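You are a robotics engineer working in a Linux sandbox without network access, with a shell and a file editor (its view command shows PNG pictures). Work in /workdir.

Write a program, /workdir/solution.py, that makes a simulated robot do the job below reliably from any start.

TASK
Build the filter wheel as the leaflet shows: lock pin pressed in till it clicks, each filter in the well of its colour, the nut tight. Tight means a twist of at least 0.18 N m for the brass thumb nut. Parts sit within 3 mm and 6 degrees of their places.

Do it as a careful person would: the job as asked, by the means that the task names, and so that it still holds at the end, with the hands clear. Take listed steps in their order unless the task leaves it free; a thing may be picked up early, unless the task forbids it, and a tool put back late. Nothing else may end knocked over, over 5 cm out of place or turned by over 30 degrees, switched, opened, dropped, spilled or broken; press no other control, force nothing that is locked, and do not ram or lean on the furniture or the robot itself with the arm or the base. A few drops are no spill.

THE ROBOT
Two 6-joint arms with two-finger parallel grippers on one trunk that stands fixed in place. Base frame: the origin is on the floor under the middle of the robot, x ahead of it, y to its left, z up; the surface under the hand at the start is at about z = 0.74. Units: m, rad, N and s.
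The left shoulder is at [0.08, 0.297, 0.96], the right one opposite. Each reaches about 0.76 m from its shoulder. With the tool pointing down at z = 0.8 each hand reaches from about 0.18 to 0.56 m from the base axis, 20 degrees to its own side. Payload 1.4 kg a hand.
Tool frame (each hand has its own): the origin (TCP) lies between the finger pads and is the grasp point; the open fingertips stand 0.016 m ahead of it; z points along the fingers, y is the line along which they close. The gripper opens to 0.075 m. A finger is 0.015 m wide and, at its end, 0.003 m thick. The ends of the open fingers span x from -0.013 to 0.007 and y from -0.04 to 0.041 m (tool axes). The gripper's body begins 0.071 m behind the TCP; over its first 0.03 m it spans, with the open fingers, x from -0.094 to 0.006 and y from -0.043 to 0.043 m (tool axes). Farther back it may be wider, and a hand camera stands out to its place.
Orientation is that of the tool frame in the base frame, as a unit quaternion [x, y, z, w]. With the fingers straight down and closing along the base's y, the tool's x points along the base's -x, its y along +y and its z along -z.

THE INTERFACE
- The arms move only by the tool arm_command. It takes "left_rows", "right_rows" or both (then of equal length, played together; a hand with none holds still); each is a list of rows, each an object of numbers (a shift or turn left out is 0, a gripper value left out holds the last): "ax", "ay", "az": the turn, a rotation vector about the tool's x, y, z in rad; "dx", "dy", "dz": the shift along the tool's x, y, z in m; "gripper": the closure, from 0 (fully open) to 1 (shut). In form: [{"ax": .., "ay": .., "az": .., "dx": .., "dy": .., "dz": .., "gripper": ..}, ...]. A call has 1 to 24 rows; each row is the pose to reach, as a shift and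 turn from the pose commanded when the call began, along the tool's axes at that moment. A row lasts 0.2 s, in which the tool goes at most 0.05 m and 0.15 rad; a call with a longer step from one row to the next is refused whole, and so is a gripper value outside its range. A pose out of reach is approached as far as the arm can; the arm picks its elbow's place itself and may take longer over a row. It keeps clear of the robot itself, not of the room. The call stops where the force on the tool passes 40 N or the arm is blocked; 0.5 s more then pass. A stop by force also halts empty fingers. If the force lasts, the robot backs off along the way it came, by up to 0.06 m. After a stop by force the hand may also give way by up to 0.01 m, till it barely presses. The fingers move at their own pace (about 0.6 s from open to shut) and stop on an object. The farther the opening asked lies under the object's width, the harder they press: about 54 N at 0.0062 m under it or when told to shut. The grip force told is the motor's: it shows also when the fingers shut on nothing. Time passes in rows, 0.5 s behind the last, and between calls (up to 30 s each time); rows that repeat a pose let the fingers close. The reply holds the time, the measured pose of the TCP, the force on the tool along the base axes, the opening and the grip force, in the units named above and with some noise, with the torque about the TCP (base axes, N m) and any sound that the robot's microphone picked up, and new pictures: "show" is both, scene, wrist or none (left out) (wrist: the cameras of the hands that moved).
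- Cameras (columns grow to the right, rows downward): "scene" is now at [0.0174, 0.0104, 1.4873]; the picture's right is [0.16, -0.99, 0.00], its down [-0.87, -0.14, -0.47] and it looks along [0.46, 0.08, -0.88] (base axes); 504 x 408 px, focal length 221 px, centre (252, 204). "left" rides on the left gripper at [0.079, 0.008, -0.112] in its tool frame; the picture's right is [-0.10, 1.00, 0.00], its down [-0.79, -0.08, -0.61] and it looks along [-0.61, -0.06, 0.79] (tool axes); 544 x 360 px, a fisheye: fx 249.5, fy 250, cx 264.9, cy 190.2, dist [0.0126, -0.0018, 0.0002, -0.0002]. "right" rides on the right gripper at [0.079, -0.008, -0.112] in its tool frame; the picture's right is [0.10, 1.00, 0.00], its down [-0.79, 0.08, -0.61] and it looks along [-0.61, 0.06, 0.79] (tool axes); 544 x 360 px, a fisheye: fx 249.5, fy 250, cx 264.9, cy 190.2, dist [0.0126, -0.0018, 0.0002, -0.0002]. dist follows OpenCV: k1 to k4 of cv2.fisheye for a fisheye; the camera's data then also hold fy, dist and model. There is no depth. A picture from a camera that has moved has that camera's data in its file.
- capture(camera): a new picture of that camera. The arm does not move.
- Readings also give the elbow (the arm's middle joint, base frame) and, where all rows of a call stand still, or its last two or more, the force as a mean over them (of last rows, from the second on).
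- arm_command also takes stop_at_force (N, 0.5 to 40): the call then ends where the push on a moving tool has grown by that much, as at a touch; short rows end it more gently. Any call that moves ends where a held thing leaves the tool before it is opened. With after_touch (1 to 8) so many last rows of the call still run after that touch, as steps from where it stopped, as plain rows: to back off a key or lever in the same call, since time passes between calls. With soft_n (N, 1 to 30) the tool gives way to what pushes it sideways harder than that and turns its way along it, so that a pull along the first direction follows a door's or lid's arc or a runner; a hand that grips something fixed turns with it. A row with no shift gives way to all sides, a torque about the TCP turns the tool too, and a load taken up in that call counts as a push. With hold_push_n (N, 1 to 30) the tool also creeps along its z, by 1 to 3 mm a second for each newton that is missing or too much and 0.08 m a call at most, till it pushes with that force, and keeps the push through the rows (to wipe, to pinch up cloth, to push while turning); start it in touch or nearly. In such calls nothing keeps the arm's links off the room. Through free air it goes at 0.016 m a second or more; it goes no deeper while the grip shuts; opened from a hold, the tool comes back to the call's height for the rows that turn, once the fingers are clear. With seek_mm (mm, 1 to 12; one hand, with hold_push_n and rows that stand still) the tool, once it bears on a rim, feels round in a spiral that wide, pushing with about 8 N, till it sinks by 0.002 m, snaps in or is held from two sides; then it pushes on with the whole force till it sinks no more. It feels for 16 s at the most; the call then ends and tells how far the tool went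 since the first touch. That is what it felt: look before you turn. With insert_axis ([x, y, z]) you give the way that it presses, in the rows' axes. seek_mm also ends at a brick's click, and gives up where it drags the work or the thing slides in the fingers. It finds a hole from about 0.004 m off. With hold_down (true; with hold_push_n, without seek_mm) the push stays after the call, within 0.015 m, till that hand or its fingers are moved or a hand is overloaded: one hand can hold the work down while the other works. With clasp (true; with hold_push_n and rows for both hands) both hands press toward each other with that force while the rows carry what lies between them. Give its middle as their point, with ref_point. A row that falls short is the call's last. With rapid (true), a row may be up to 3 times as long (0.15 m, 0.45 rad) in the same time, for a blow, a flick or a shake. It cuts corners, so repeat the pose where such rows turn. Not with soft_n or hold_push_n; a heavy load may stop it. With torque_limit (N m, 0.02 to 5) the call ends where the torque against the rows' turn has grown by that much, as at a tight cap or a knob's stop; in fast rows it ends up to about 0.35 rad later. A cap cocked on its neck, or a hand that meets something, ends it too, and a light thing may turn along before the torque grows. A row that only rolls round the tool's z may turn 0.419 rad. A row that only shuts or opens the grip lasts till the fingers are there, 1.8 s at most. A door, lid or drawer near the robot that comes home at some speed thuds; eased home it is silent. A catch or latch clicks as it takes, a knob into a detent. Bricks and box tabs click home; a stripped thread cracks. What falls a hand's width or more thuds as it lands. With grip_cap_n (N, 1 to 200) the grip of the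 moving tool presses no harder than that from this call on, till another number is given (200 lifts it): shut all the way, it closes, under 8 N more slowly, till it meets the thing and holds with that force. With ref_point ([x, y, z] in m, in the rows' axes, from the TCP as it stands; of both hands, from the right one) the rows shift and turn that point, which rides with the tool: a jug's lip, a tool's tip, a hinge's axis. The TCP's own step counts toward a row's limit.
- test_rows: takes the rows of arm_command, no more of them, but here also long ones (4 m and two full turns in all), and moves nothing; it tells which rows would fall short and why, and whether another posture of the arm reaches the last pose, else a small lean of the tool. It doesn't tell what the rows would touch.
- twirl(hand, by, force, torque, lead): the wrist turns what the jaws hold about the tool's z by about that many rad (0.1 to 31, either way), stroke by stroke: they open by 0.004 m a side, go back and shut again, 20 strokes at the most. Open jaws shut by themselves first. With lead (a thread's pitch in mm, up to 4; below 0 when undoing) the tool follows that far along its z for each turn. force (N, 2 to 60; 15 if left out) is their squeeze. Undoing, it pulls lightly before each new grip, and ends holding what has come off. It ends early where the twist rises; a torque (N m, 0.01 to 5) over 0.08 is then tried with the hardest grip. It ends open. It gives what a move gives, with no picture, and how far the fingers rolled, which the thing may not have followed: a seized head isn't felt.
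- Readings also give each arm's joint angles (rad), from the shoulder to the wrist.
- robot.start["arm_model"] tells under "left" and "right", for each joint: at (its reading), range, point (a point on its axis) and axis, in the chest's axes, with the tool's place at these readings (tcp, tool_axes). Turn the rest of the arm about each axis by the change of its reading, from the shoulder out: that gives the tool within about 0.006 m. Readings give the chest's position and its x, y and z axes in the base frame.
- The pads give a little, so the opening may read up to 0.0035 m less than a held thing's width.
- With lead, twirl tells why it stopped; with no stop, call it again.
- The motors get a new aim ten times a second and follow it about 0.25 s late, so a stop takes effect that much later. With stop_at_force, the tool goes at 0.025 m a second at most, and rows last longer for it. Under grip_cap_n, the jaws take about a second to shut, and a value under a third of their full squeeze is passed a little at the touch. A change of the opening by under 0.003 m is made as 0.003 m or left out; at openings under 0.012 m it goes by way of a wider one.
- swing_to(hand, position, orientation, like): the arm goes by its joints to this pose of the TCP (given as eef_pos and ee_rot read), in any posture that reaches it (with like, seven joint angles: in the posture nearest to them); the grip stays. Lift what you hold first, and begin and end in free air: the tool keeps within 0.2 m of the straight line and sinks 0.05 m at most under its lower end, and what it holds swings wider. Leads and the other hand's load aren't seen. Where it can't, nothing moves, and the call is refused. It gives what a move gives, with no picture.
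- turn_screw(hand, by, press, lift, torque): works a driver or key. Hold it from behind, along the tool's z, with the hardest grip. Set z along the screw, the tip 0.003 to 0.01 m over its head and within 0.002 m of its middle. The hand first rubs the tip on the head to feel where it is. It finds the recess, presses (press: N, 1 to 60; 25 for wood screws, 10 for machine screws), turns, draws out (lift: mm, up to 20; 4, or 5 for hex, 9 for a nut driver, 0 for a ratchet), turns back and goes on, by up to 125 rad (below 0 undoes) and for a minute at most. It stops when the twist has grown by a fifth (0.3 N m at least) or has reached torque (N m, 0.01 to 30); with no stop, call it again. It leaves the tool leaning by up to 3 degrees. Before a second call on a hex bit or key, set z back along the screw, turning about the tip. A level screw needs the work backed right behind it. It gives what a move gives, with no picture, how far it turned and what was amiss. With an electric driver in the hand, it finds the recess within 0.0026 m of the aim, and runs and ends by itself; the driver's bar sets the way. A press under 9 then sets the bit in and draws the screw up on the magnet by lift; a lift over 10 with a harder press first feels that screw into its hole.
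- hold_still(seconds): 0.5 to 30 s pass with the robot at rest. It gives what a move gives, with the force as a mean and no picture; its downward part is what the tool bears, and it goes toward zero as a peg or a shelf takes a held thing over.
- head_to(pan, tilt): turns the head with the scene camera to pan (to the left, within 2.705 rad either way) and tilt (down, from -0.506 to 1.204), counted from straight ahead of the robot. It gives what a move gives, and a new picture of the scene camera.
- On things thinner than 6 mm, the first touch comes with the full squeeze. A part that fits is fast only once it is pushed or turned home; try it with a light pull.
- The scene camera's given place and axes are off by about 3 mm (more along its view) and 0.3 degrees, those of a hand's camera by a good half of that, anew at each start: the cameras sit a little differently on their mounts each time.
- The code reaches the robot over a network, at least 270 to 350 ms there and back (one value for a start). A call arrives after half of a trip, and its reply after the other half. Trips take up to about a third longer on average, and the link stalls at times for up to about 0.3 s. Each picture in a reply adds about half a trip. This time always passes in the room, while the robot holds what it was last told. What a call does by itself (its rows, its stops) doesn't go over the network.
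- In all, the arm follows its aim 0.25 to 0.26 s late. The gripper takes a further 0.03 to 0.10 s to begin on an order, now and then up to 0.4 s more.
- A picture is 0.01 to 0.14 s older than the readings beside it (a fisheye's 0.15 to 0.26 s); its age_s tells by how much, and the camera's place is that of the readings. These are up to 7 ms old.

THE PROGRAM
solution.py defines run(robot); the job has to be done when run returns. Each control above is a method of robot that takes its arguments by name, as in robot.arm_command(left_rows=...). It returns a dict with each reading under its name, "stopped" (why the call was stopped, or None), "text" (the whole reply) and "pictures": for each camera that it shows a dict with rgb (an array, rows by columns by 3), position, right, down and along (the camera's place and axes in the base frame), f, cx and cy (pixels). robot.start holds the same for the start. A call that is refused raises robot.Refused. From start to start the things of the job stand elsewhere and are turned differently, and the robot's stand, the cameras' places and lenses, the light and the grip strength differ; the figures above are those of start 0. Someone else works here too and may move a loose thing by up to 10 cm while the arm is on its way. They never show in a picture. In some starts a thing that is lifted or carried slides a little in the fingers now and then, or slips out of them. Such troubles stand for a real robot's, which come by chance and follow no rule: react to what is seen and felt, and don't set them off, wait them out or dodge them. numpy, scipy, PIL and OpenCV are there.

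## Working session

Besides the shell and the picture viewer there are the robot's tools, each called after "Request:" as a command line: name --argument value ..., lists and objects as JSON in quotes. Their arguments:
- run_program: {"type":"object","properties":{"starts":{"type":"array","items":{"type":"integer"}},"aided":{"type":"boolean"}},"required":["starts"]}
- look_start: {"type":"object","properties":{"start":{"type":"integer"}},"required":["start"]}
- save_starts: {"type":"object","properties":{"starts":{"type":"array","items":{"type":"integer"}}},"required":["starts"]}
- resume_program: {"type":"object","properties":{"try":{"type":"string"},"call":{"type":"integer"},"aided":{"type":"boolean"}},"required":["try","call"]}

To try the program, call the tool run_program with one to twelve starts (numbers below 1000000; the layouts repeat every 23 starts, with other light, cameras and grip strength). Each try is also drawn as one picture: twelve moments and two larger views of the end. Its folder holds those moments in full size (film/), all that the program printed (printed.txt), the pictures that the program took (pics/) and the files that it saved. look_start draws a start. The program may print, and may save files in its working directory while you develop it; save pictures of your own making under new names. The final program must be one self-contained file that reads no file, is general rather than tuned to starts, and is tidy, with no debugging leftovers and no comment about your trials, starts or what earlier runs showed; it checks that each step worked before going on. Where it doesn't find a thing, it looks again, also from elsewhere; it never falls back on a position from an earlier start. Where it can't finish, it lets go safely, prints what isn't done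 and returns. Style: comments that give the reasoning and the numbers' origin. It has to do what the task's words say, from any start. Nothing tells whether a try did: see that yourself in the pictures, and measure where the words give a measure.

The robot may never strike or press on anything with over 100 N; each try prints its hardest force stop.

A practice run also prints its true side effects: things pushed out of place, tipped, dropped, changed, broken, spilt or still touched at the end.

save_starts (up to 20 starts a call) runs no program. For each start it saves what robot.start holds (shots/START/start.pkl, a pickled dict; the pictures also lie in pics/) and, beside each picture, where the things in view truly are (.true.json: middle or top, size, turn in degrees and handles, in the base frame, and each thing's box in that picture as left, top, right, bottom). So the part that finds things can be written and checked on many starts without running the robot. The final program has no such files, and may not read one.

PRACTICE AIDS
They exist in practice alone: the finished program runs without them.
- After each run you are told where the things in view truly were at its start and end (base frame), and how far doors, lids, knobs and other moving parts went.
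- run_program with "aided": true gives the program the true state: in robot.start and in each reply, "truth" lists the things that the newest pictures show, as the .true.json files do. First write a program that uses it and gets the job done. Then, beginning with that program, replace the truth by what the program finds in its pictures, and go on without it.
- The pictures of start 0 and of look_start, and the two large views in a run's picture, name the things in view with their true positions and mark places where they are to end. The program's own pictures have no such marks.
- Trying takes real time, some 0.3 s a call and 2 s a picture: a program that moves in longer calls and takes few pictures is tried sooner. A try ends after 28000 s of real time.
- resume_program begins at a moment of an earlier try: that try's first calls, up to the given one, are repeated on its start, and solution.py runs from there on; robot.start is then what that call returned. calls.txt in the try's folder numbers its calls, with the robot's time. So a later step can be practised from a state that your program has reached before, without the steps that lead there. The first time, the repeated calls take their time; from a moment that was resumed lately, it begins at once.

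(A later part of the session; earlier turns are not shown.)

Request:
run_program --starts '[0,1,4,6,7,8,11,12,13,15,16,17]' --aided true

```text
start 0: the program ran to its end; ended at 1447 s after 404 calls; force stops 0; side effects: none; picture: runs/035_start0/film.png
truly, at the start (base frame, m): filter viewer lamp middle [0.46, 0.138, 0.792], turned -90.0 degrees; opal diffuser middle [0.389, 0.555, 0.746], turned -51.0 degrees; brass collar middle [0.34, 0.252, 0.747], turned -180.0 degrees; filter turret middle [0.523, 0.385, 0.757], turned 8.0 degrees; red filter cell middle [0.479, -0.048, 0.748], turned 124.0 degrees; orange filter cell middle [0.39, -0.056, 0.748], turned -25.0 degrees; yellow filter cell middle [0.419, -0.004, 0.748], turned 89.0 degrees; green filter cell middle [0.626, -0.212, 0.748], turned -44.0 degrees; blue filter cell middle [0.333, -0.029, 0.748], turned 163.0 degrees; purple filter cell middle [0.326, 0.14, 0.748], turned 173.0 degrees; keeper ring middle [0.46, -0.148, 0.747], turned 44.0 degrees; thick washer middle [0.304, -0.123, 0.745], turned -109.0 degrees; brass thumb nut middle [0.703, -0.15, 0.747], turned 90.0 degrees; lock pin middle [0.332, 0.202, 0.747], turned -86.0 degrees; pin holder middle [0.375, 0.475, 0.75], turned -90.0 degrees
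truly, at the end (base frame, m): filter viewer lamp middle [0.46, 0.138, 0.792], turned -90.0 degrees; filter turret middle [0.46, 0.129, 0.809], turned -90.0 degrees; red filter cell middle [0.408, 0.14, 0.804], turned 135.0 degrees; orange filter cell middle [0.435, 0.094, 0.804], turned -4.0 degrees; yellow filter cell middle [0.487, 0.094, 0.804], turned 99.0 degrees; green filter cell middle [0.512, 0.14, 0.804], turned 16.0 degrees; blue filter cell middle [0.486, 0.185, 0.804], turned -78.0 degrees; purple filter cell middle [0.434, 0.184, 0.804], turned 172.0 degrees; keeper ring middle [0.461, 0.14, 0.819], turned 74.0 degrees; thick washer middle [0.46, 0.14, 0.832], turned -68.0 degrees; brass thumb nut middle [0.46, 0.14, 0.844], turned 117.0 degrees; pin holder middle [0.375, 0.475, 0.75], turned -90.0 degrees
ok 13

start 1: the program ran to its end; ended at 1290 s after 373 calls; force stops 0; side effects: none; picture: runs/035_start1/film.png
truly, at the start (base frame, m): filter viewer lamp middle [0.438, 0.213, 0.792], turned -95.0 degrees; opal diffuser middle [0.27, 0.183, 0.746], turned -63.0 degrees; brass collar middle [0.309, 0.366, 0.747], turned -36.0 degrees; filter turret middle [0.483, 0.491, 0.757], turned 67.0 degrees; red filter cell middle [0.595, 0.216, 0.748], turned 74.0 degrees; orange filter cell middle [0.551, -0.207, 0.748], turned -45.0 degrees; yellow filter cell middle [0.451, -0.075, 0.748], turned 27.0 degrees; green filter cell middle [0.431, -0.193, 0.748], turned -157.0 degrees; blue filter cell middle [0.285, -0.097, 0.748], turned 112.0 degrees; purple filter cell middle [0.558, 0.018, 0.748], turned -178.0 degrees; keeper ring middle [0.363, 0.014, 0.747], turned -66.0 degrees; thick washer middle [0.264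, -0.02, 0.745], turned -53.0 degrees; brass thumb nut middle [0.352, -0.115, 0.747], turned 110.0 degrees; lock pin middle [0.287, 0.434, 0.747], turned 34.0 degrees; pin holder middle [0.325, 0.525, 0.75], turned -90.0 degrees
truly, at the end (base frame, m): filter viewer lamp middle [0.438, 0.213, 0.792], turned -95.0 degrees; filter turret middle [0.437, 0.204, 0.809], turned -95.0 degrees; red filter cell middle [0.385, 0.219, 0.804], turned 74.0 degrees; orange filter cell middle [0.408, 0.172, 0.804], turned -6.0 degrees; yellow filter cell middle [0.46, 0.168, 0.804], turned 46.0 degrees; green filter cell middle [0.489, 0.211, 0.804], turned -117.0 degrees; blue filter cell middle [0.467, 0.257, 0.804], turned -138.0 degrees; purple filter cell middle [0.415, 0.262, 0.804], turned -159.0 degrees; keeper ring middle [0.437, 0.215, 0.819], turned -36.0 degrees; thick washer middle [0.438, 0.215, 0.832], turned -3.0 degrees; brass thumb nut middle [0.438, 0.215, 0.844], turned 143.0 degrees; pin holder middle [0.325, 0.525, 0.75], turned -90.0 degrees
ok 13

start 4: the program ran to its end; ended at 1741 s after 510 calls; force stops 1, the hardest at 40 N; side effects: none; picture: runs/035_start4/film.png
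truly, at the start (base frame, m): filter viewer lamp middle [0.532, 0.04, 0.792], turned -91.0 degrees; opal diffuser middle [0.377, 0.229, 0.746], turned -50.0 degrees; brass collar middle [0.358, 0.317, 0.747], turned -96.0 degrees; filter turret middle [0.563, 0.279, 0.757], turned 19.0 degrees; red filter cell middle [0.506, -0.192, 0.748], turned 148.0 degrees; orange filter cell middle [0.476, -0.13, 0.748], turned -72.0 degrees; yellow filter cell middle [0.659, -0.214, 0.748], turned -167.0 degrees; green filter cell middle [0.582, -0.399, 0.748], turned 143.0 degrees; blue filter cell middle [0.394, 0.048, 0.748], turned 108.0 degrees; purple filter cell middle [0.603, -0.098, 0.748], turned 89.0 degrees; keeper ring middle [0.382, -0.146, 0.747], turned 127.0 degrees; thick washer middle [0.697, -0.315, 0.745], turned 81.0 degrees; brass thumb nut middle [0.579, -0.254, 0.747], turned -66.0 degrees; lock pin middle [0.403, 0.447, 0.747], turned 4.0 degrees; pin holder middle [0.425, 0.375, 0.75], turned -90.0 degrees
truly, at the end (base frame, m): filter viewer lamp middle [0.532, 0.04, 0.792], turned -91.0 degrees; filter turret middle [0.532, 0.031, 0.809], turned -91.0 degrees; red filter cell middle [0.481, 0.043, 0.804], turned 178.0 degrees; orange filter cell middle [0.505, -0.003, 0.804], turned -63.0 degrees; yellow filter cell middle [0.557, -0.004, 0.804], turned -147.0 degrees; green filter cell middle [0.584, 0.041, 0.804], turned 172.0 degrees; blue filter cell middle [0.559, 0.086, 0.804], turned 128.0 degrees; purple filter cell middle [0.508, 0.087, 0.804], turned 109.0 degrees; keeper ring middle [0.533, 0.041, 0.819], turned 148.0 degrees; thick washer middle [0.533, 0.041, 0.832], turned 34.0 degrees; brass thumb nut middle [0.532, 0.042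, 0.844], turned -35.0 degrees; pin holder middle [0.425, 0.375, 0.75], turned -90.0 degrees
ok 13

start 6: the program ran to its end; ended at 1582 s after 493 calls; force stops 0; side effects: none; picture: runs/035_start6/film.png
truly, at the start (base frame, m): filter viewer lamp middle [0.522, 0.1, 0.792], turned -95.0 degrees; opal diffuser middle [0.379, -0.007, 0.746], turned -31.0 degrees; brass collar middle [0.495, 0.544, 0.747], turned -48.0 degrees; filter turret middle [0.595, 0.324, 0.757], turned -6.0 degrees; red filter cell middle [0.523, -0.219, 0.748], turned -164.0 degrees; orange filter cell middle [0.409, -0.19, 0.748], turned 180.0 degrees; yellow filter cell middle [0.54, -0.125, 0.748], turned 150.0 degrees; green filter cell middle [0.515, -0.07, 0.748], turned 175.0 degrees; blue filter cell middle [0.558, -0.302, 0.748], turned -69.0 degrees; purple filter cell middle [0.401, -0.246, 0.748], turned -41.0 degrees; keeper ring middle [0.37, -0.099, 0.747], turned 72.0 degrees; thick washer middle [0.665, -0.203, 0.745], turned -104.0 degrees; brass thumb nut middle [0.596, -0.148, 0.747], turned 160.0 degrees; lock pin middle [0.408, 0.324, 0.747], turned 136.0 degrees; pin holder middle [0.425, 0.425, 0.75], turned -90.0 degrees
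truly, at the end (base frame, m): filter viewer lamp middle [0.522, 0.1, 0.792], turned -95.0 degrees; filter turret middle [0.521, 0.092, 0.809], turned -95.0 degrees; red filter cell middle [0.471, 0.107, 0.804], turned -134.0 degrees; orange filter cell middle [0.493, 0.06, 0.804], turned -161.0 degrees; yellow filter cell middle [0.544, 0.056, 0.804], turned 170.0 degrees; green filter cell middle [0.574, 0.098, 0.804], turned 175.0 degrees; blue filter cell middle [0.552, 0.146, 0.804], turned -19.0 degrees; purple filter cell middle [0.5, 0.15, 0.804], turned -2.0 degrees; keeper ring middle [0.523, 0.102, 0.819], turned 102.0 degrees; thick washer middle [0.522, 0.102, 0.832], turned -73.0 degrees; brass thumb nut middle [0.522, 0.102, 0.844], turned 169.0 degrees; pin holder middle [0.425, 0.425, 0.75], turned -90.0 degrees
ok 13

start 7: the program ran to its end; ended at 2391 s after 554 calls; force stops 0; side effects: none; picture: runs/035_start7/film.png
truly, at the start (base frame, m): filter viewer lamp middle [0.4, 0.24, 0.792], turned 179.0 degrees; opal diffuser middle [0.487, 0.377, 0.746], turned -113.0 degrees; brass collar middle [0.352, 0.368, 0.747], turned -18.0 degrees; filter turret middle [0.544, 0.54, 0.757], turned -171.0 degrees; red filter cell middle [0.432, 0.098, 0.748], turned 48.0 degrees; orange filter cell middle [0.594, 0.138, 0.748], turned 59.0 degrees; yellow filter cell middle [0.478, -0.132, 0.748], turned -26.0 degrees; green filter cell middle [0.377, -0.109, 0.748], turned 111.0 degrees; blue filter cell middle [0.496, 0.104, 0.748], turned 180.0 degrees; purple filter cell middle [0.55, 0.226, 0.748], turned 83.0 degrees; keeper ring middle [0.385, -0.012, 0.747], turned -110.0 degrees; thick washer middle [0.48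, -0.031, 0.745], turned -83.0 degrees; brass thumb nut middle [0.53, -0.186, 0.747], turned -107.0 degrees; lock pin middle [0.299, 0.403, 0.747], turned -120.0 degrees; pin holder middle [0.375, 0.525, 0.75], turned -90.0 degrees
truly, at the end (base frame, m): filter viewer lamp middle [0.4, 0.24, 0.792], turned 179.0 degrees; filter turret middle [0.392, 0.24, 0.809], turned 179.0 degrees; red filter cell middle [0.403, 0.291, 0.804], turned 78.0 degrees; orange filter cell middle [0.358, 0.266, 0.804], turned 6.0 degrees; yellow filter cell middle [0.357, 0.215, 0.804], turned 14.0 degrees; green filter cell middle [0.401, 0.187, 0.804], turned 141.0 degrees; blue filter cell middle [0.446, 0.213, 0.804], turned -71.0 degrees; purple filter cell middle [0.447, 0.265, 0.804], turned -167.0 degrees; keeper ring middle [0.402, 0.239, 0.819], turned -131.0 degrees; thick washer middle [0.402, 0.24, 0.832], turned -54.0 degrees; brass thumb nut middle [0.402, 0.24, 0.844], turned -68.0 degrees; lock pin middle [0.314, 0.241, 0.798], turned -144.0 degrees; pin holder middle [0.375, 0.525, 0.75], turned -90.0 degrees
TROUBLE the washer is nowhere to be seen 12

start 8: the program ran to its end; ended at 1463 s after 412 calls; force stops 0; side effects: none; picture: runs/035_start8/film.png
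truly, at the start (base frame, m): filter viewer lamp middle [0.46, 0.138, 0.792], turned -90.0 degrees; opal diffuser middle [0.341, 0.343, 0.746], turned -18.0 degrees; brass collar middle [0.47, 0.597, 0.747], turned -165.0 degrees; filter turret middle [0.535, 0.382, 0.757], turned 169.0 degrees; red filter cell middle [0.407, -0.032, 0.748], turned -29.0 degrees; orange filter cell middle [0.546, -0.15, 0.748], turned 140.0 degrees; yellow filter cell middle [0.346, -0.004, 0.748], turned 49.0 degrees; green filter cell middle [0.416, -0.29, 0.748], turned 85.0 degrees; blue filter cell middle [0.595, 0.138, 0.748], turned 5.0 degrees; purple filter cell middle [0.509, -0.089, 0.748], turned -120.0 degrees; keeper ring middle [0.392, -0.212, 0.747], turned 168.0 degrees; thick washer middle [0.617, 0.047, 0.745], turned -62.0 degrees; brass thumb nut middle [0.602, -0.012, 0.747], turned -30.0 degrees; lock pin middle [0.363, 0.427, 0.747], turned -130.0 degrees; pin holder middle [0.365, 0.467, 0.75], turned -61.0 degrees
truly, at the end (base frame, m): filter viewer lamp middle [0.46, 0.138, 0.792], turned -90.0 degrees; filter turret middle [0.46, 0.13, 0.809], turned -90.0 degrees; red filter cell middle [0.408, 0.14, 0.804], turned 101.0 degrees; orange filter cell middle [0.433, 0.095, 0.804], turned 170.0 degrees; yellow filter cell middle [0.486, 0.095, 0.804], turned -21.0 degrees; green filter cell middle [0.511, 0.14, 0.804], turned -155.0 degrees; blue filter cell middle [0.485, 0.185, 0.804], turned 10.0 degrees; purple filter cell middle [0.433, 0.185, 0.804], turned -110.0 degrees; keeper ring middle [0.46, 0.14, 0.819], turned -152.0 degrees; thick washer middle [0.46, 0.14, 0.832], turned -43.0 degrees; brass thumb nut middle [0.46, 0.14, 0.844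], turned -21.0 degrees; pin holder middle [0.365, 0.467, 0.75], turned -61.0 degrees
ok 13

start 11: the program ran to its end; ended at 1747 s after 510 calls; force stops 0; side effects: none; picture: runs/035_start11/film.png
truly, at the start (base frame, m): filter viewer lamp middle [0.523, -0.009, 0.792], turned 109.0 degrees; opal diffuser middle [0.358, 0.245, 0.746], turned -78.0 degrees; brass collar middle [0.337, 0.059, 0.747], turned 37.0 degrees; filter turret middle [0.509, 0.239, 0.757], turned 25.0 degrees; red filter cell middle [0.551, -0.25, 0.748], turned -138.0 degrees; orange filter cell middle [0.48, -0.227, 0.748], turned 149.0 degrees; yellow filter cell middle [0.348, -0.389, 0.748], turned -10.0 degrees; green filter cell middle [0.424, -0.334, 0.748], turned 126.0 degrees; blue filter cell middle [0.35, -0.314, 0.748], turned 88.0 degrees; purple filter cell middle [0.553, -0.313, 0.748], turned -18.0 degrees; keeper ring middle [0.346, -0.235, 0.747], turned -79.0 degrees; thick washer middle [0.391, -0.447, 0.745], turned -162.0 degrees; brass thumb nut middle [0.622, -0.297, 0.747], turned -15.0 degrees; lock pin middle [0.313, 0.303, 0.747], turned 43.0 degrees; pin holder middle [0.375, 0.325, 0.75], turned -90.0 degrees
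truly, at the end (base frame, m): filter viewer lamp middle [0.523, -0.009, 0.792], turned 109.0 degrees; filter turret middle [0.52, -0.001, 0.809], turned 109.0 degrees; red filter cell middle [0.573, 0.007, 0.804], turned -148.0 degrees; orange filter cell middle [0.534, 0.041, 0.804], turned -171.0 degrees; yellow filter cell middle [0.484, 0.023, 0.804], turned 50.0 degrees; green filter cell middle [0.475, -0.028, 0.804], turned 67.0 degrees; blue filter cell middle [0.514, -0.062, 0.804], turned 8.0 degrees; purple filter cell middle [0.563, -0.044, 0.804], turned 13.0 degrees; keeper ring middle [0.523, -0.011, 0.819], turned -49.0 degrees; thick washer middle [0.523, -0.01, 0.832], turned 113.0 degrees; brass thumb nut middle [0.524, -0.011, 0.844], turned 5.0 degrees; lock pin middle [0.495, 0.073, 0.798], turned 92.0 degrees; pin holder middle [0.375, 0.325, 0.75], turned -90.0 degrees
ok 13

start 12: the program ran to its end; ended at 1714 s after 521 calls; force stops 0; side effects: none; picture: runs/035_start12/film.png
truly, at the start (base frame, m): filter viewer lamp middle [0.539, 0.179, 0.792], turned -7.0 degrees; opal diffuser middle [0.39, 0.37, 0.746], turned 72.0 degrees; brass collar middle [0.463, 0.566, 0.747], turned -101.0 degrees; filter turret middle [0.68, 0.463, 0.757], turned -11.0 degrees; red filter cell middle [0.478, -0.189, 0.748], turned 57.0 degrees; orange filter cell middle [0.625, -0.116, 0.748], turned 157.0 degrees; yellow filter cell middle [0.482, -0.3, 0.748], turned 25.0 degrees; green filter cell middle [0.419, -0.1, 0.748], turned 37.0 degrees; blue filter cell middle [0.557, -0.022, 0.748], turned 43.0 degrees; purple filter cell middle [0.674, -0.293, 0.748], turned 39.0 degrees; keeper ring middle [0.436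, 0.006, 0.747], turned 103.0 degrees; thick washer middle [0.42, -0.173, 0.745], turned -4.0 degrees; brass thumb nut middle [0.539, -0.189, 0.747], turned -78.0 degrees; lock pin middle [0.39, 0.234, 0.747], turned 66.0 degrees; pin holder middle [0.425, 0.475, 0.75], turned -90.0 degrees
truly, at the end (base frame, m): filter viewer lamp middle [0.539, 0.18, 0.792], turned -7.0 degrees; filter turret middle [0.547, 0.179, 0.809], turned -7.0 degrees; red filter cell middle [0.531, 0.128, 0.804], turned 77.0 degrees; orange filter cell middle [0.579, 0.148, 0.804], turned -164.0 degrees; yellow filter cell middle [0.584, 0.2, 0.804], turned 95.0 degrees; green filter cell middle [0.543, 0.231, 0.804], turned 76.0 degrees; blue filter cell middle [0.495, 0.211, 0.804], turned 63.0 degrees; purple filter cell middle [0.49, 0.159, 0.804], turned 90.0 degrees; keeper ring middle [0.537, 0.179, 0.819], turned 134.0 degrees; thick washer middle [0.537, 0.18, 0.832], turned 167.0 degrees; brass thumb nut middle [0.537, 0.18, 0.844], turned -33.0 degrees; lock pin middle [0.624, 0.17, 0.798], turned 130.0 degrees; pin holder middle [0.425, 0.475, 0.75], turned -90.0 degrees
ok 13

start 13: the program ran to its end; ended at 1383 s after 401 calls; force stops 1, the hardest at 40 N; side effects: none; picture: runs/035_start13/film.png
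truly, at the start (base frame, m): filter viewer lamp middle [0.433, 0.238, 0.792], turned 178.0 degrees; opal diffuser middle [0.552, 0.382, 0.746], turned -94.0 degrees; brass collar middle [0.396, 0.371, 0.747], turned 0.0 degrees; filter turret middle [0.622, 0.509, 0.757], turned -180.0 degrees; red filter cell middle [0.4, -0.045, 0.748], turned -134.0 degrees; orange filter cell middle [0.506, -0.183, 0.748], turned -3.0 degrees; yellow filter cell middle [0.364, -0.191, 0.748], turned 178.0 degrees; green filter cell middle [0.538, -0.078, 0.748], turned 138.0 degrees; blue filter cell middle [0.326, 0.086, 0.748], turned 26.0 degrees; purple filter cell middle [0.715, -0.12, 0.748], turned -114.0 degrees; keeper ring middle [0.424, 0.067, 0.747], turned 101.0 degrees; thick washer middle [0.598, 0.148, 0.745], turned -89.0 degrees; brass thumb nut middle [0.359, -0.119, 0.747], turned 160.0 degrees; lock pin middle [0.355, 0.615, 0.747], turned 112.0 degrees; pin holder middle [0.375, 0.525, 0.75], turned -90.0 degrees
truly, at the end (base frame, m): filter viewer lamp middle [0.433, 0.238, 0.792], turned 178.0 degrees; filter turret middle [0.425, 0.238, 0.809], turned 178.0 degrees; red filter cell middle [0.437, 0.29, 0.804], turned -174.0 degrees; orange filter cell middle [0.39, 0.265, 0.804], turned 97.0 degrees; yellow filter cell middle [0.389, 0.213, 0.804], turned -101.0 degrees; green filter cell middle [0.433, 0.186, 0.804], turned -171.0 degrees; blue filter cell middle [0.479, 0.21, 0.804], turned 56.0 degrees; purple filter cell middle [0.48, 0.262, 0.804], turned -15.0 degrees; keeper ring middle [0.434, 0.237, 0.819], turned 121.0 degrees; thick washer middle [0.435, 0.237, 0.832], turned -80.0 degrees; brass thumb nut middle [0.435, 0.238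, 0.844], turned 84.0 degrees; lock pin middle [0.347, 0.241, 0.798], turned -129.0 degrees; pin holder middle [0.375, 0.525, 0.75], turned -90.0 degrees
ok 13

start 15: the program ran to its end; ended at 1596 s after 488 calls; force stops 1, the hardest at 40 N; side effects: none; picture: runs/035_start15/film.png
truly, at the start (base frame, m): filter viewer lamp middle [0.535, 0.016, 0.792], turned -107.0 degrees; opal diffuser middle [0.383, 0.02, 0.746], turned 169.0 degrees; brass collar middle [0.503, 0.188, 0.747], turned 154.0 degrees; filter turret middle [0.614, 0.355, 0.757], turned 6.0 degrees; red filter cell middle [0.574, -0.225, 0.748], turned 44.0 degrees; orange filter cell middle [0.74, -0.255, 0.748], turned 146.0 degrees; yellow filter cell middle [0.471, -0.152, 0.748], turned -106.0 degrees; green filter cell middle [0.371, -0.411, 0.748], turned 172.0 degrees; blue filter cell middle [0.683, -0.285, 0.748], turned -2.0 degrees; purple filter cell middle [0.556, -0.167, 0.748], turned -81.0 degrees; keeper ring middle [0.463, -0.422, 0.747], turned -90.0 degrees; thick washer middle [0.578, -0.329, 0.745], turned -147.0 degrees; brass thumb nut middle [0.446, -0.212, 0.747], turned -90.0 degrees; lock pin middle [0.424, 0.235, 0.747], turned -145.0 degrees; pin holder middle [0.425, 0.325, 0.75], turned -90.0 degrees
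truly, at the end (base frame, m): filter viewer lamp middle [0.535, 0.016, 0.792], turned -107.0 degrees; filter turret middle [0.532, 0.008, 0.809], turned -107.0 degrees; red filter cell middle [0.486, 0.033, 0.804], turned 74.0 degrees; orange filter cell middle [0.498, -0.018, 0.804], turned 167.0 degrees; yellow filter cell middle [0.547, -0.032, 0.804], turned -95.0 degrees; green filter cell middle [0.585, 0.003, 0.804], turned 153.0 degrees; blue filter cell middle [0.573, 0.054, 0.804], turned 28.0 degrees; purple filter cell middle [0.524, 0.069, 0.804], turned -61.0 degrees; keeper ring middle [0.536, 0.018, 0.819], turned -40.0 degrees; thick washer middle [0.536, 0.019, 0.832], turned -77.0 degrees; brass thumb nut middle [0.536, 0.018, 0.844], turned -61.0 degrees; pin holder middle [0.425, 0.325, 0.75], turned -90.0 degrees
ok 13

start 16: the program ran to its end; ended at 1283 s after 373 calls; force stops 0; side effects: none; picture: runs/035_start16/film.png
truly, at the start (base frame, m): filter viewer lamp middle [0.476, 0.111, 0.792], turned -93.0 degrees; opal diffuser middle [0.419, 0.295, 0.746], turned 36.0 degrees; brass collar middle [0.482, 0.498, 0.747], turned -3.0 degrees; filter turret middle [0.566, 0.359, 0.757], turned 9.0 degrees; red filter cell middle [0.534, -0.203, 0.748], turned -149.0 degrees; orange filter cell middle [0.636, 0.166, 0.748], turned 155.0 degrees; yellow filter cell middle [0.641, -0.267, 0.748], turned 6.0 degrees; green filter cell middle [0.395, -0.394, 0.748], turned -116.0 degrees; blue filter cell middle [0.48, -0.045, 0.748], turned 169.0 degrees; purple filter cell middle [0.456, -0.257, 0.748], turned -53.0 degrees; keeper ring middle [0.427, -0.141, 0.747], turned 127.0 degrees; thick washer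 middle [0.612, -0.044, 0.745], turned -17.0 degrees; brass thumb nut middle [0.4, -0.264, 0.747], turned -88.0 degrees; lock pin middle [0.45, 0.552, 0.747], turned 111.0 degrees; pin holder middle [0.425, 0.425, 0.75], turned -90.0 degrees
truly, at the end (base frame, m): filter viewer lamp middle [0.476, 0.111, 0.792], turned -93.0 degrees; filter turret middle [0.476, 0.103, 0.809], turned -93.0 degrees; red filter cell middle [0.425, 0.115, 0.804], turned -108.0 degrees; orange filter cell middle [0.448, 0.069, 0.804], turned 165.0 degrees; yellow filter cell middle [0.5, 0.066, 0.804], turned 47.0 degrees; green filter cell middle [0.529, 0.111, 0.804], turned 15.0 degrees; blue filter cell middle [0.504, 0.157, 0.804], turned -171.0 degrees; purple filter cell middle [0.453, 0.159, 0.804], turned -13.0 degrees; keeper ring middle [0.477, 0.112, 0.819], turned 157.0 degrees; thick washer middle [0.477, 0.113, 0.832], turned 2.0 degrees; brass thumb nut middle [0.477, 0.113, 0.844], turned -115.0 degrees; pin holder middle [0.425, 0.425, 0.75], turned -90.0 degrees
ok 13

start 17: the program ran to its end; ended at 1357 s after 392 calls; force stops 0; side effects: none; picture: runs/035_start17/film.png
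truly, at the start (base frame, m): filter viewer lamp middle [0.46, 0.138, 0.792], turned -90.0 degrees; opal diffuser middle [0.325, 0.168, 0.746], turned 162.0 degrees; brass collar middle [0.462, 0.348, 0.747], turned -28.0 degrees; filter turret middle [0.638, 0.486, 0.757], turned 53.0 degrees; red filter cell middle [0.558, -0.025, 0.748], turned 165.0 degrees; orange filter cell middle [0.63, 0.023, 0.748], turned 98.0 degrees; yellow filter cell middle [0.391, -0.168, 0.748], turned -90.0 degrees; green filter cell middle [0.607, 0.132, 0.748], turned 99.0 degrees; blue filter cell middle [0.619, -0.115, 0.748], turned -50.0 degrees; purple filter cell middle [0.332, 0.052, 0.748], turned 34.0 degrees; keeper ring middle [0.42, -0.089, 0.747], turned -15.0 degrees; thick washer middle [0.477, -0.304, 0.745], turned 168.0 degrees; brass thumb nut middle [0.441, -0.21, 0.747], turned 101.0 degrees; lock pin middle [0.41, 0.276, 0.747], turned -155.0 degrees; pin holder middle [0.375, 0.475, 0.75], turned -90.0 degrees
truly, at the end (base frame, m): filter viewer lamp middle [0.46, 0.138, 0.792], turned -90.0 degrees; filter turret middle [0.46, 0.13, 0.809], turned -90.0 degrees; red filter cell middle [0.408, 0.14, 0.804], turned -174.0 degrees; orange filter cell middle [0.434, 0.094, 0.804], turned 118.0 degrees; yellow filter cell middle [0.486, 0.095, 0.804], turned -59.0 degrees; green filter cell middle [0.512, 0.14, 0.804], turned 130.0 degrees; blue filter cell middle [0.486, 0.185, 0.804], turned -20.0 degrees; purple filter cell middle [0.433, 0.185, 0.804], turned 124.0 degrees; keeper ring middle [0.46, 0.139, 0.819], turned 15.0 degrees; thick washer middle [0.46, 0.14, 0.832], turned -142.0 degrees; brass thumb nut middle [0.46, 0.14, 0.844], turned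 152.0 degrees; pin holder middle [0.375, 0.475, 0.75], turned -90.0 degrees
ok 13
```

```bash
cd /workdir; for s in 0 1 4 6 7 8 11 12 13 15 16 17; do echo "== $s"; grep -E '^(>>|Traceback|\w*Error| LOCATE| located| SLIDE)|seated \w+ False|STOP|heard: [^s]|out of reach' runs/035_start$s/log.txt | sed -E 's/ F \[[^]]*\] open [0-9.]+ [0-9.]+//' | cut -c1-170 | head -24; done
```

```text
== 0
  seated pin False 0.00 #232 bel [-0.  -0.1 -0.4] t0 true [ 0.  -0.  -0.5] t0 agr -1.00 lamp 0.86
 LOCATE washer {'c': array([ 0.3 , -0.12,  0.74]), 'yaw': -109.0, 'tilt': 0, 'z': [0.74, 0.75]}
 located [-9.3 -1.8 -0. ] tilt 0 {'c': array([ 0.3 , -0.12,  0.74]), 'yaw': -109.0, 'tilt': 0, 'z': [0.74, 0.75]}
  #393  left=24 torque_limit=0.2 t 1418.9 STOP stopped in row 7 (left hand): the torque grew by the amount asked; the commanded pose is now the measured one stopped in ro
== 1
  seated pin False 0.00 #229 bel [ 0.1  0.  -0.7] t1 true [ 0.3  0.5 -0.5] t0 agr -1.00 lamp 0.81
  #362  left=24 torque_limit=0.2 t 1262.5 STOP stopped in row 6 (left hand): the torque grew by the amount asked; the commanded pose is now the measured one stopped in ro
== 4
  #122  right=23 t 435.4 STOP stopped in row 10 (right hand): the force on the tool passed its limit at 40 N (the readings are from after the stop); the commanded pose is
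>> Setback: stopped in row 10 (right hand): the force on the tool passed its limit at 40 N (the readings are from after the stop); the commanded pose is now the measured 
>> Setback: the pin is not where it was
 LOCATE pin {'c': array([ 0.53, -0.05,  0.8 ]), 'yaw': 128.0, 'tilt': 0, 'z': [0.781, 0.815]}
 located [-2.8 -0.3 -1.3] tilt 1 {'c': array([ 0.53, -0.05,  0.8 ]), 'yaw': 128.0, 'tilt': 0, 'z': [0.781, 0.815]}
>> Setback: the pin is not where it was
 LOCATE pin {'c': array([ 0.53, -0.05,  0.8 ]), 'yaw': 128.0, 'tilt': 0, 'z': [0.781, 0.815]}
 located [-2.5  1.  -0.1] tilt 0 {'c': array([ 0.53, -0.05,  0.8 ]), 'yaw': 128.0, 'tilt': 0, 'z': [0.781, 0.815]}
  seated pin False 0.00 #282 bel [ 0.  -0.  -0.4] t0 true [ 0.  -0.5 -0.5] t0 agr -1.00 lamp 0.88
  #500  left=24 torque_limit=0.2 t 1715.8 STOP stopped in row 15 (left hand): the torque grew by the amount asked; the commanded pose is now the measured one stops so far
== 6
  #12  left=24 t 45.3 STOP stopped in row 7 (left hand): the held thing left the tool; the commanded pose is now the measured one stopped in row 7 (left hand): the held t
>> Setback: the collar is not where it was
 LOCATE collar {'c': array([0.53, 0.48, 0.75]), 'yaw': -51.0, 'tilt': 0, 'z': [0.74, 0.754]}
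 located [ 1.8 -0.9 -0.8] tilt 0 {'c': array([0.53, 0.48, 0.75]), 'yaw': -51.0, 'tilt': 0, 'z': [0.74, 0.754]}
>> Setback: the collar is not where it was
 LOCATE collar {'c': array([0.47, 0.54, 0.75]), 'yaw': -53.0, 'tilt': 0, 'z': [0.74, 0.754]}
 located [ 2.2 -0.8 -1.2] tilt 0 {'c': array([0.47, 0.54, 0.75]), 'yaw': -53.0, 'tilt': 0, 'z': [0.74, 0.754]}
  seated pin False 0.00 #282 bel [ 0.1 -0.  -0.6] t0 true [-0.7  0.4 -0.5] t0 agr -1.00 lamp 0.88
  #482  left=24 torque_limit=0.2 t 1555.9 STOP stopped in row 16 (left hand): the torque grew by the amount asked; the commanded pose is now the measured one stopped in r
== 7
 LOCATE pin {'c': array([0.3 , 0.4 , 0.75]), 'yaw': -120.0, 'tilt': 90, 'z': [0.739, 0.755]}
 located [ 1.3  3.  -0.6] tilt 90 {'c': array([0.3 , 0.4 , 0.75]), 'yaw': -120.0, 'tilt': 90, 'z': [0.739, 0.755]}
>> Setback: the pin is not where it was
 LOCATE pin {'c': array([0.39, 0.41, 0.75]), 'yaw': 83.0, 'tilt': 90, 'z': [0.738, 0.756]}
  #91  left=19 t 324.7  left hand out of reach, approached as far as the arm can: row 13 (row 13: the arm would meet the robot's body; short by 0.006 m and 0.017 rad)
>> Setback: the hand falls short of its goal
  #395  left=24 torque_limit=0.2 t 1411.3 STOP stopped in row 7 (left hand): the torque grew by the amount asked; the commanded pose is now the measured one stopped in ro
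  seated washer False 0.28 #404 bel [ 0.1  0.  -0.7] t0 true [ 0. -0. -0.] t0 agr 0.88 lamp 0.73
  seated washer False 0.28 #405 bel [ 0.1  0.  -0.8] t0 true [ 0. -0. -0.] t0 agr 0.91 lamp 0.77
  seated washer False 0.29 #407 bel [ 0.1  0.  -0.8] t0 true [ 0. -0. -0.] t0 agr 0.92 lamp 0.78
>> Setback: the washer is not where it was
 LOCATE washer {'c': array([0.4 , 0.24, 0.83]), 'yaw': -54.0, 'tilt': 0, 'z': [0.827, 0.837]}
>> Setback: the washer is nowhere to be seen
 LOCATE washer {'c': array([0.4 , 0.24, 0.83]), 'yaw': -54.0, 'tilt': 0, 'z': [0.827, 0.837]}
>> Setback: the washer is nowhere to be seen
 LOCATE washer {'c': array([0.4 , 0.24, 0.83]), 'yaw': -54.0, 'tilt': 0, 'z': [0.827, 0.837]}
>> Setback: the washer is nowhere to be seen
 LOCATE washer {'c': array([0.4 , 0.24, 0.83]), 'yaw': -54.0, 'tilt': 0, 'z': [0.827, 0.837]}
>> Setback: the washer is nowhere to be seen
 LOCATE washer {'c': array([0.4 , 0.24, 0.83]), 'yaw': -54.0, 'tilt': 0, 'z': [0.827, 0.837]}
>> Setback: the washer is nowhere to be seen
 LOCATE washer {'c': array([0.4 , 0.24, 0.83]), 'yaw': -54.0, 'tilt': 0, 'z': [0.827, 0.837]}
>> Setback: the washer is nowhere to be seen
 LOCATE washer {'c': array([0.4 , 0.24, 0.83]), 'yaw': -54.0, 'tilt': 0, 'z': [0.827, 0.837]}
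== 8
>> Setback: that is the washer, not the diffuser
 LOCATE pin {'c': array([0.36, 0.43, 0.75]), 'yaw': -130.0, 'tilt': 80, 'z': [0.736, 0.758]}
 located [-2.9  1.6 -2.6] tilt 90 {'c': array([0.36, 0.43, 0.75]), 'yaw': -130.0, 'tilt': 80, 'z': [0.736, 0.758]}
>> Setback: the blue is not where it was
 LOCATE blue {'c': array([0.6 , 0.2 , 0.75]), 'yaw': 11.0, 'tilt': 0, 'z': [0.74, 0.756]}
 located [-0.4  1.6 -1.8] tilt 0 {'c': array([0.6 , 0.2 , 0.75]), 'yaw': 11.0, 'tilt': 0, 'z': [0.74, 0.756]}
  seated pin False 0.00 #264 bel [ 0.2  0.1 -0.8] t1 true [ 0.  -0.  -0.5] t0 agr -1.00 lamp 0.89
  #399  left=23 torque_limit=0.2 t 1430.5 STOP stopped in row 21 (left hand): the torque grew by the amount asked; the commanded pose is now the measured one stopped in r
== 11
>> Setback: the diffuser stays on a rim
  seated pin False 0.00 #268 bel [-0.   0.1 -0.3] t0 true [ 0.6 -0.2 -0.5] t0 agr -1.00 lamp 0.85
  #493  right=11 torque_limit=0.2 t 1708.8 STOP stopped in row 5 (right hand): the torque grew by the amount asked; the commanded pose is now the measured one stopped in 
== 12
>> Setback: the collar is not where it was
 LOCATE collar {'c': array([0.47, 0.51, 0.75]), 'yaw': -94.0, 'tilt': 0, 'z': [0.74, 0.754]}
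 located [ 1.6  2.1 -0.8] tilt 0 {'c': array([0.47, 0.51, 0.75]), 'yaw': -94.0, 'tilt': 0, 'z': [0.74, 0.754]}
  #110  left=23 t 385.9 STOP stopped in row 12 (left hand): the arm was blocked (hand on something outside); the commanded pose is now the measured one heard: snap | stop
>> Setback: stopped in row 12 (left hand): the arm was blocked (hand on something outside); the commanded pose is now the measured one
  #330  right=14 t 1111.5 STOP stopped in row 7 (right hand): the held thing left the tool; the commanded pose is now the measured one stops so far: 1 | stopped in row 7 
>> Setback: the nut is not where it was
 LOCATE nut {'c': array([ 0.51, -0.13,  0.75]), 'yaw': -66.0, 'tilt': 0, 'z': [0.74, 0.755]}
 located [ 0.8  1.5 -0.8] tilt 0 {'c': array([ 0.51, -0.13,  0.75]), 'yaw': -66.0, 'tilt': 0, 'z': [0.74, 0.755]}
  #511  left=19 torque_limit=0.2 t 1688.3 STOP stopped in row 7 (left hand): the torque grew by the amount asked; the commanded pose is now the measured one stops so far:
== 13
  #98  left=23 t 354.0 STOP stopped in row 11 (left hand): the force on the tool passed its limit at 40 N (the readings are from after the stop); the commanded pose is no
>> Setback: stopped in row 11 (left hand): the force on the tool passed its limit at 40 N (the readings are from after the stop); the commanded pose is now the measured o
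  #375  left=24 torque_limit=0.2 t 1301.4 STOP stopped in row 6 (left hand): the torque grew by the amount asked; the commanded pose is now the measured one stops so far:
  seated washer False 0.27 #383 bel [ 0.2  0.1 -0.9] t0 true [-0.   0.9 -0. ] t0 agr 0.90 lamp 0.79
  seated washer False 0.20 #384 bel [ 0.2  0.1 -0.9] t0 true [-0.   0.9 -0. ] t0 agr 0.87 lamp 0.81
  seated washer False 0.30 #387 bel [ 0.2  0.1 -0.9] t0 true [-0.   0.9 -0. ] t0 agr 0.87 lamp 0.81
>> Setback: the washer is not where it was
 LOCATE washer {'c': array([0.43, 0.24, 0.83]), 'yaw': -80.0, 'tilt': 0, 'z': [0.827, 0.837]}
 located [-6.8 -1.   3.7] tilt 0 {'c': array([0.43, 0.24, 0.83]), 'yaw': -80.0, 'tilt': 0, 'z': [0.827, 0.837]}
  seated washer False 0.27 #396 bel [ 1.6 -0.2  1.2] t0 true [-0.   0.9 -0. ] t0 agr 0.89 lamp 0.79
  seated washer False 0.20 #397 bel [ 0.8  0.1 -0.4] t0 true [-0.   0.9 -0. ] t0 agr 0.86 lamp 0.82
== 15
>> Setback: the collar is not where it was
 LOCATE collar {'c': array([0.44, 0.17, 0.75]), 'yaw': 153.0, 'tilt': 0, 'z': [0.74, 0.754]}
 located [ 1.2  1.8 -0.1] tilt 0 {'c': array([0.44, 0.17, 0.75]), 'yaw': 153.0, 'tilt': 0, 'z': [0.74, 0.754]}
  #136  right=23 t 462.2 STOP stopped in row 12 (right hand): the force on the tool passed its limit at 40 N (the readings are from after the stop); the commanded pose is
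>> Setback: stopped in row 12 (right hand): the force on the tool passed its limit at 40 N (the readings are from after the stop); the commanded pose is now the measured 
  seated pin False 0.00 #263 bel [ 0.2 -0.3 -0.5] t0 true [-0.3  0.1 -0.5] t0 agr -1.00 lamp 0.87
  #470  left=24 torque_limit=0.2 t 1557.7 STOP stopped in row 8 (left hand): the torque grew by the amount asked; the commanded pose is now the measured one stops so far:
== 16
  seated pin False 0.00 #220 bel [ 0.   0.1 -0.6] t0 true [ 0.1  0.5 -0.5] t0 agr -1.00 lamp 0.86
  #362  left=24 torque_limit=0.2 t 1255.0 STOP stopped in row 16 (left hand): the torque grew by the amount asked; the commanded pose is now the measured one stopped in r
== 17
  seated pin False 0.00 #238 bel [ 0.2  0.  -0.5] t1 true [ 0.  -0.  -0.5] t0 agr -1.00 lamp 0.83
  #381  left=24 torque_limit=0.2 t 1330.4 STOP stopped in row 7 (left hand): the torque grew by the amount asked; the commanded pose is now the measured one stopped in ro
```

```bash
cd /workdir && for s in 0 1 4 6 7 8 11 12 13 15 16 17; do echo "== $s"; grep -B1 -E '^  push (19|2|3|4)|passed its limit at 40 N \(the readings are from after the stop\); the commanded pose is now the measured one [sh]' runs/035_start$s/log.txt | grep -v '^--' | sed -E 's/open [0-9.]+ [0-9.]+//; s/; the commanded pose is now the measured one//' | awk '/^  #/{h=$0; sub(/ t [0-9.]+/,"",h); if(/STOP/)print substr(h,1,200); next} /push/{print substr(h,1,60), $0}' | cut -c1-200 | tail -7; done
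```

```text
== 0
  #123  left=23 F [-1.4, -0.3, 0.8]   heard: snap   push 19 True #123 bel [ 0.7 -0.5 -0.5] t3 true [ 0.  -0.  -0.5] t1 agr 0.65 lamp 0.87
  #124  left=23 F [-1.0, -0.3, 0.3]      push 19 False #124 bel [ 0.7 -0.4 -0.7] t3 true [ 0.  -0.  -0.5] t1 agr 0.66 lamp 0.88
== 1
  #119  left=23 F [-0.4, 0.5, -0.8]      push 19 False #119 bel [-0.2 -0.5  4.2] t1 true [0.3 0.5 4.5] t0 agr 0.73 lamp 0.76
  #120  left=23 F [-1.1, 0.2, -0.5]      push 24 False #120 bel [-0.4 -0.6  3.9] t2 true [0.3 0.5 3.5] t0 agr 0.74 lamp 0.76
  #121  left=23 F [-2.3, 1.3, -0.4]   heard: snap   push 29 True #121 bel [-0.  -0.2 -1. ] t2 true [ 0.3  0.5 -0.5] t0 agr 0.72 lamp 0.76
  #122  left=23 F [-0.5, 1.1, -0.5]      push 29 False #122 bel [-0.  -0.2 -1. ] t2 true [ 0.3  0.5 -0.5] t0 agr 0.71 lamp 0.77
== 4
  #120  right=23 F [-0.1, -0.2, 0.9]      push 19 False #120 bel [ 0.5 -0.3  4.5] t3 true [ 1.  -0.5  4.5] t0 agr 0.68 lamp 0.75
  #121  right=23 F [-0.2, -0.7, 0.3]      push 24 False #121 bel [ 0.4 -0.1  3.6] t3 true [ 0.  -0.5  3.5] t0 agr 0.67 lamp 0.75
  #122  right=23 F [3.1, 0.4, 2.8]  STOP stopped in row 10 (right hand): the force on the tool passed its limit at 40 N (the readings are from after the stop) heard: snap | stops so far: 1, the hardes
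  #171  right=23 F [1.6, -0.2, 0.2]   stops so far: 1, the h   push 19 False #171 bel [ 0.3 -0.5 -0.7] t3 true [ 0.  -0.5 -0.5] t0 agr 0.68 lamp 0.74
  #172  right=23 F [-1.0, -0.8, 0.2]   stops so far: 1, the    push 19 False #172 bel [ 0.3 -0.4 -0.9] t3 true [ 0.  -0.5 -0.5] t0 agr 0.67 lamp 0.75
== 6
  #158  left=23 F [1.8, -0.2, -0.3]   heard: snap   push 19 True #158 bel [-0.1  0.2 -1. ] t1 true [-0.7  0.4 -0.5] t0 agr 0.40 lamp 0.73
  #159  left=23 F [0.7, -0.5, 0.7]      push 19 False #159 bel [-0.2  0.1 -1. ] t1 true [-0.7  0.4 -0.5] t0 agr 0.37 lamp 0.72
== 7
  #148  left=23 F [0.2, 0.4, 0.1]      push 19 False #148 bel [ 0.7 -0.2  4.1] t0 true [ 0.  -0.5  3.5] t0 agr 0.65 lamp 0.85
  #149  left=23 F [-0.9, 0.1, 0.2]   heard: snap   push 24 True #149 bel [ 1.2 -0.3 -0.9] t0 true [ 0.  -0.5 -0.5] t0 agr 0.61 lamp 0.84
  #150  left=23 F [0.0, 1.4, 0.0]      push 24 False #150 bel [ 0.9 -0.2 -0.9] t0 true [ 0.  -0.5 -0.5] t0 agr 0.64 lamp 0.85
== 8
  #140  left=23 F [-1.1, 0.2, 0.7]   heard: snap   push 19 True #140 bel [ 0.3  0.3 -0.9] t1 true [ 0.  -0.  -0.5] t1 agr 0.58 lamp 0.85
  #141  left=23 F [0.9, -0.4, 0.3]      push 19 False #141 bel [ 0.4  0.2 -0.9] t2 true [ 0.  -0.  -0.5] t1 agr 0.58 lamp 0.85
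== 11
  #164  left=23 F [-2.9, 0.6, -0.2]   heard: snap   push 19 True #164 bel [ 0.2 -0.3 -0.5] t0 true [ 0.6 -0.2 -0.5] t2 agr 0.67 lamp 0.75
  #165  left=23 F [2.8, -1.1, -0.3]      push 19 False #165 bel [ 0.1 -0.3 -0.5] t1 true [ 0.6 -0.2 -0.5] t2 agr 0.65 lamp 0.74
== 12
  #108  left=23 F [-2.1, 1.9, -0.7]      push 19 False #108 bel [-0.  -0.2  4.7] t1 true [-0.4  0.4  4.5] t1 agr 0.71 lamp 0.75
  #109  left=23 F [-2.7, 1.1, 0.1]      push 24 False #109 bel [-0.  -0.2  4.2] t1 true [-0.4  0.4  4.5] t1 agr 0.70 lamp 0.76
  #128  left=23 F [0.2, 0.6, -0.1]   stops so far: 1   push 19 False #128 bel [-0.3  0.1 -0.7] t0 true [ 0.6  0.6 -0.5] t0 agr 0.65 lamp 0.74
  #129  left=23 F [-2.6, -0.2, 0.1]   stops so far: 1   push 19 False #129 bel [-0.1  0.4 -0.7] t0 true [ 0.6  0.6 -0.5] t0 agr 0.63 lamp 0.75
== 13
  #95  left=23 F [-0.3, 1.0, 1.5]      push 19 False #95 bel [ 0.9 -0.3  5.1] t1 true [0.1 0.  4.5] t1 agr 0.71 lamp 0.89
  #96  left=23 F [-0.4, 0.6, -0.3]      push 24 False #96 bel [ 0.9 -0.3  4.4] t1 true [0.1 0.  4.5] t1 agr 0.70 lamp 0.89
  #97  left=23 F [0.1, 0.9, 0.1]      push 29 False #97 bel [ 0.9 -0.3  4.2] t2 true [0.1 0.  3.5] t1 agr 0.69 lamp 0.89
  #98  left=23 F [1.6, -0.7, 1.3]  STOP stopped in row 11 (left hand): the force on the tool passed its limit at 40 N (the readings are from after the stop) heard: snap | stops so far: 1, the hardest 
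  #113  left=23 F [-0.5, -0.2, 0.2]   stops so far: 1, the h   push 19 False #113 bel [ 0.7 -0.3 -1. ] t1 true [ 0.1  0.  -0.5] t1 agr 0.65 lamp 0.88
  #114  left=23 F [-0.9, 1.0, 0.7]   stops so far: 1, the ha   push 19 False #114 bel [ 0.5 -0.4 -1.1] t1 true [ 0.1  0.  -0.5] t1 agr 0.67 lamp 0.88
== 15
  #134  right=23 F [-2.3, -1.0, 0.5]      push 19 False #134 bel [ 0.8 -0.4  3.3] t0 true [-0.3  0.1  4.5] t0 agr 0.72 lamp 0.77
  #135  right=23 F [-0.7, -0.2, -0.1]      push 24 False #135 bel [ 0.8 -0.4  2.4] t0 true [-0.3  0.1  4.5] t0 agr 0.73 lamp 0.77
  #136  right=23 F [0.3, 0.6, 2.1]  STOP stopped in row 12 (right hand): the force on the tool passed its limit at 40 N (the readings are from after the stop) heard: snap | stops so far: 1, the hardes
  #154  right=23 F [1.2, 0.0, 0.3]   stops so far: 1, the ha   push 19 False #154 bel [ 0.2 -0.3 -1.3] t2 true [-0.3  0.1 -0.5] t0 agr 0.68 lamp 0.81
  #155  right=23 F [-1.4, -1.3, 0.3]   stops so far: 1, the    push 19 False #155 bel [ 0.3 -0.2 -1.2] t2 true [-0.3  0.1 -0.5] t0 agr 0.70 lamp 0.80
== 16
  #100  left=23 F [0.2, -0.9, 0.2]      push 19 False #100 bel [ 0.1 -0.1  4.7] t1 true [0.1 0.5 4.5] t2 agr 0.67 lamp 0.71
  #101  left=23 F [1.6, -0.5, 0.9]      push 24 False #101 bel [ 0.1 -0.1  4.2] t1 true [0.1 0.5 4.5] t2 agr 0.67 lamp 0.71
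  #102  left=23 F [0.2, 1.1, 1.1]   heard: snap   push 29 True #102 bel [ 0.1  0.1 -0.7] t0 true [ 0.1  0.5 -0.5] t0 agr 0.66 lamp 0.71
  #103  left=23 F [1.4, 0.6, 0.3]      push 29 False #103 bel [ 0.   0.2 -0.6] t1 true [ 0.1  0.5 -0.5] t0 agr 0.65 lamp 0.72
== 17
  #119  left=23 F [-1.9, 1.5, -0.1]      push 19 False #119 bel [ 0.2 -0.4  3.2] t1 true [ 0.  -0.   4.5] t1 agr 0.67 lamp 0.85
  #120  left=23 F [0.0, 0.1, -0.2]      push 24 False #120 bel [ 0.3 -0.4  3. ] t2 true [ 0.  -0.   4.5] t2 agr 0.65 lamp 0.86
  #121  left=23 F [-2.1, 0.9, -0.3]   heard: snap   push 29 True #121 bel [-0.2 -0.  -2.1] t2 true [ 0.  -0.  -0.5] t1 agr 0.64 lamp 0.85
  #122  left=23 F [-1.1, -0.1, -0.7]      push 29 False #122 bel [-0.3  0.2 -2.1] t2 true [ 0.  -0.  -0.5] t0 agr 0.61 lamp 0.85
```

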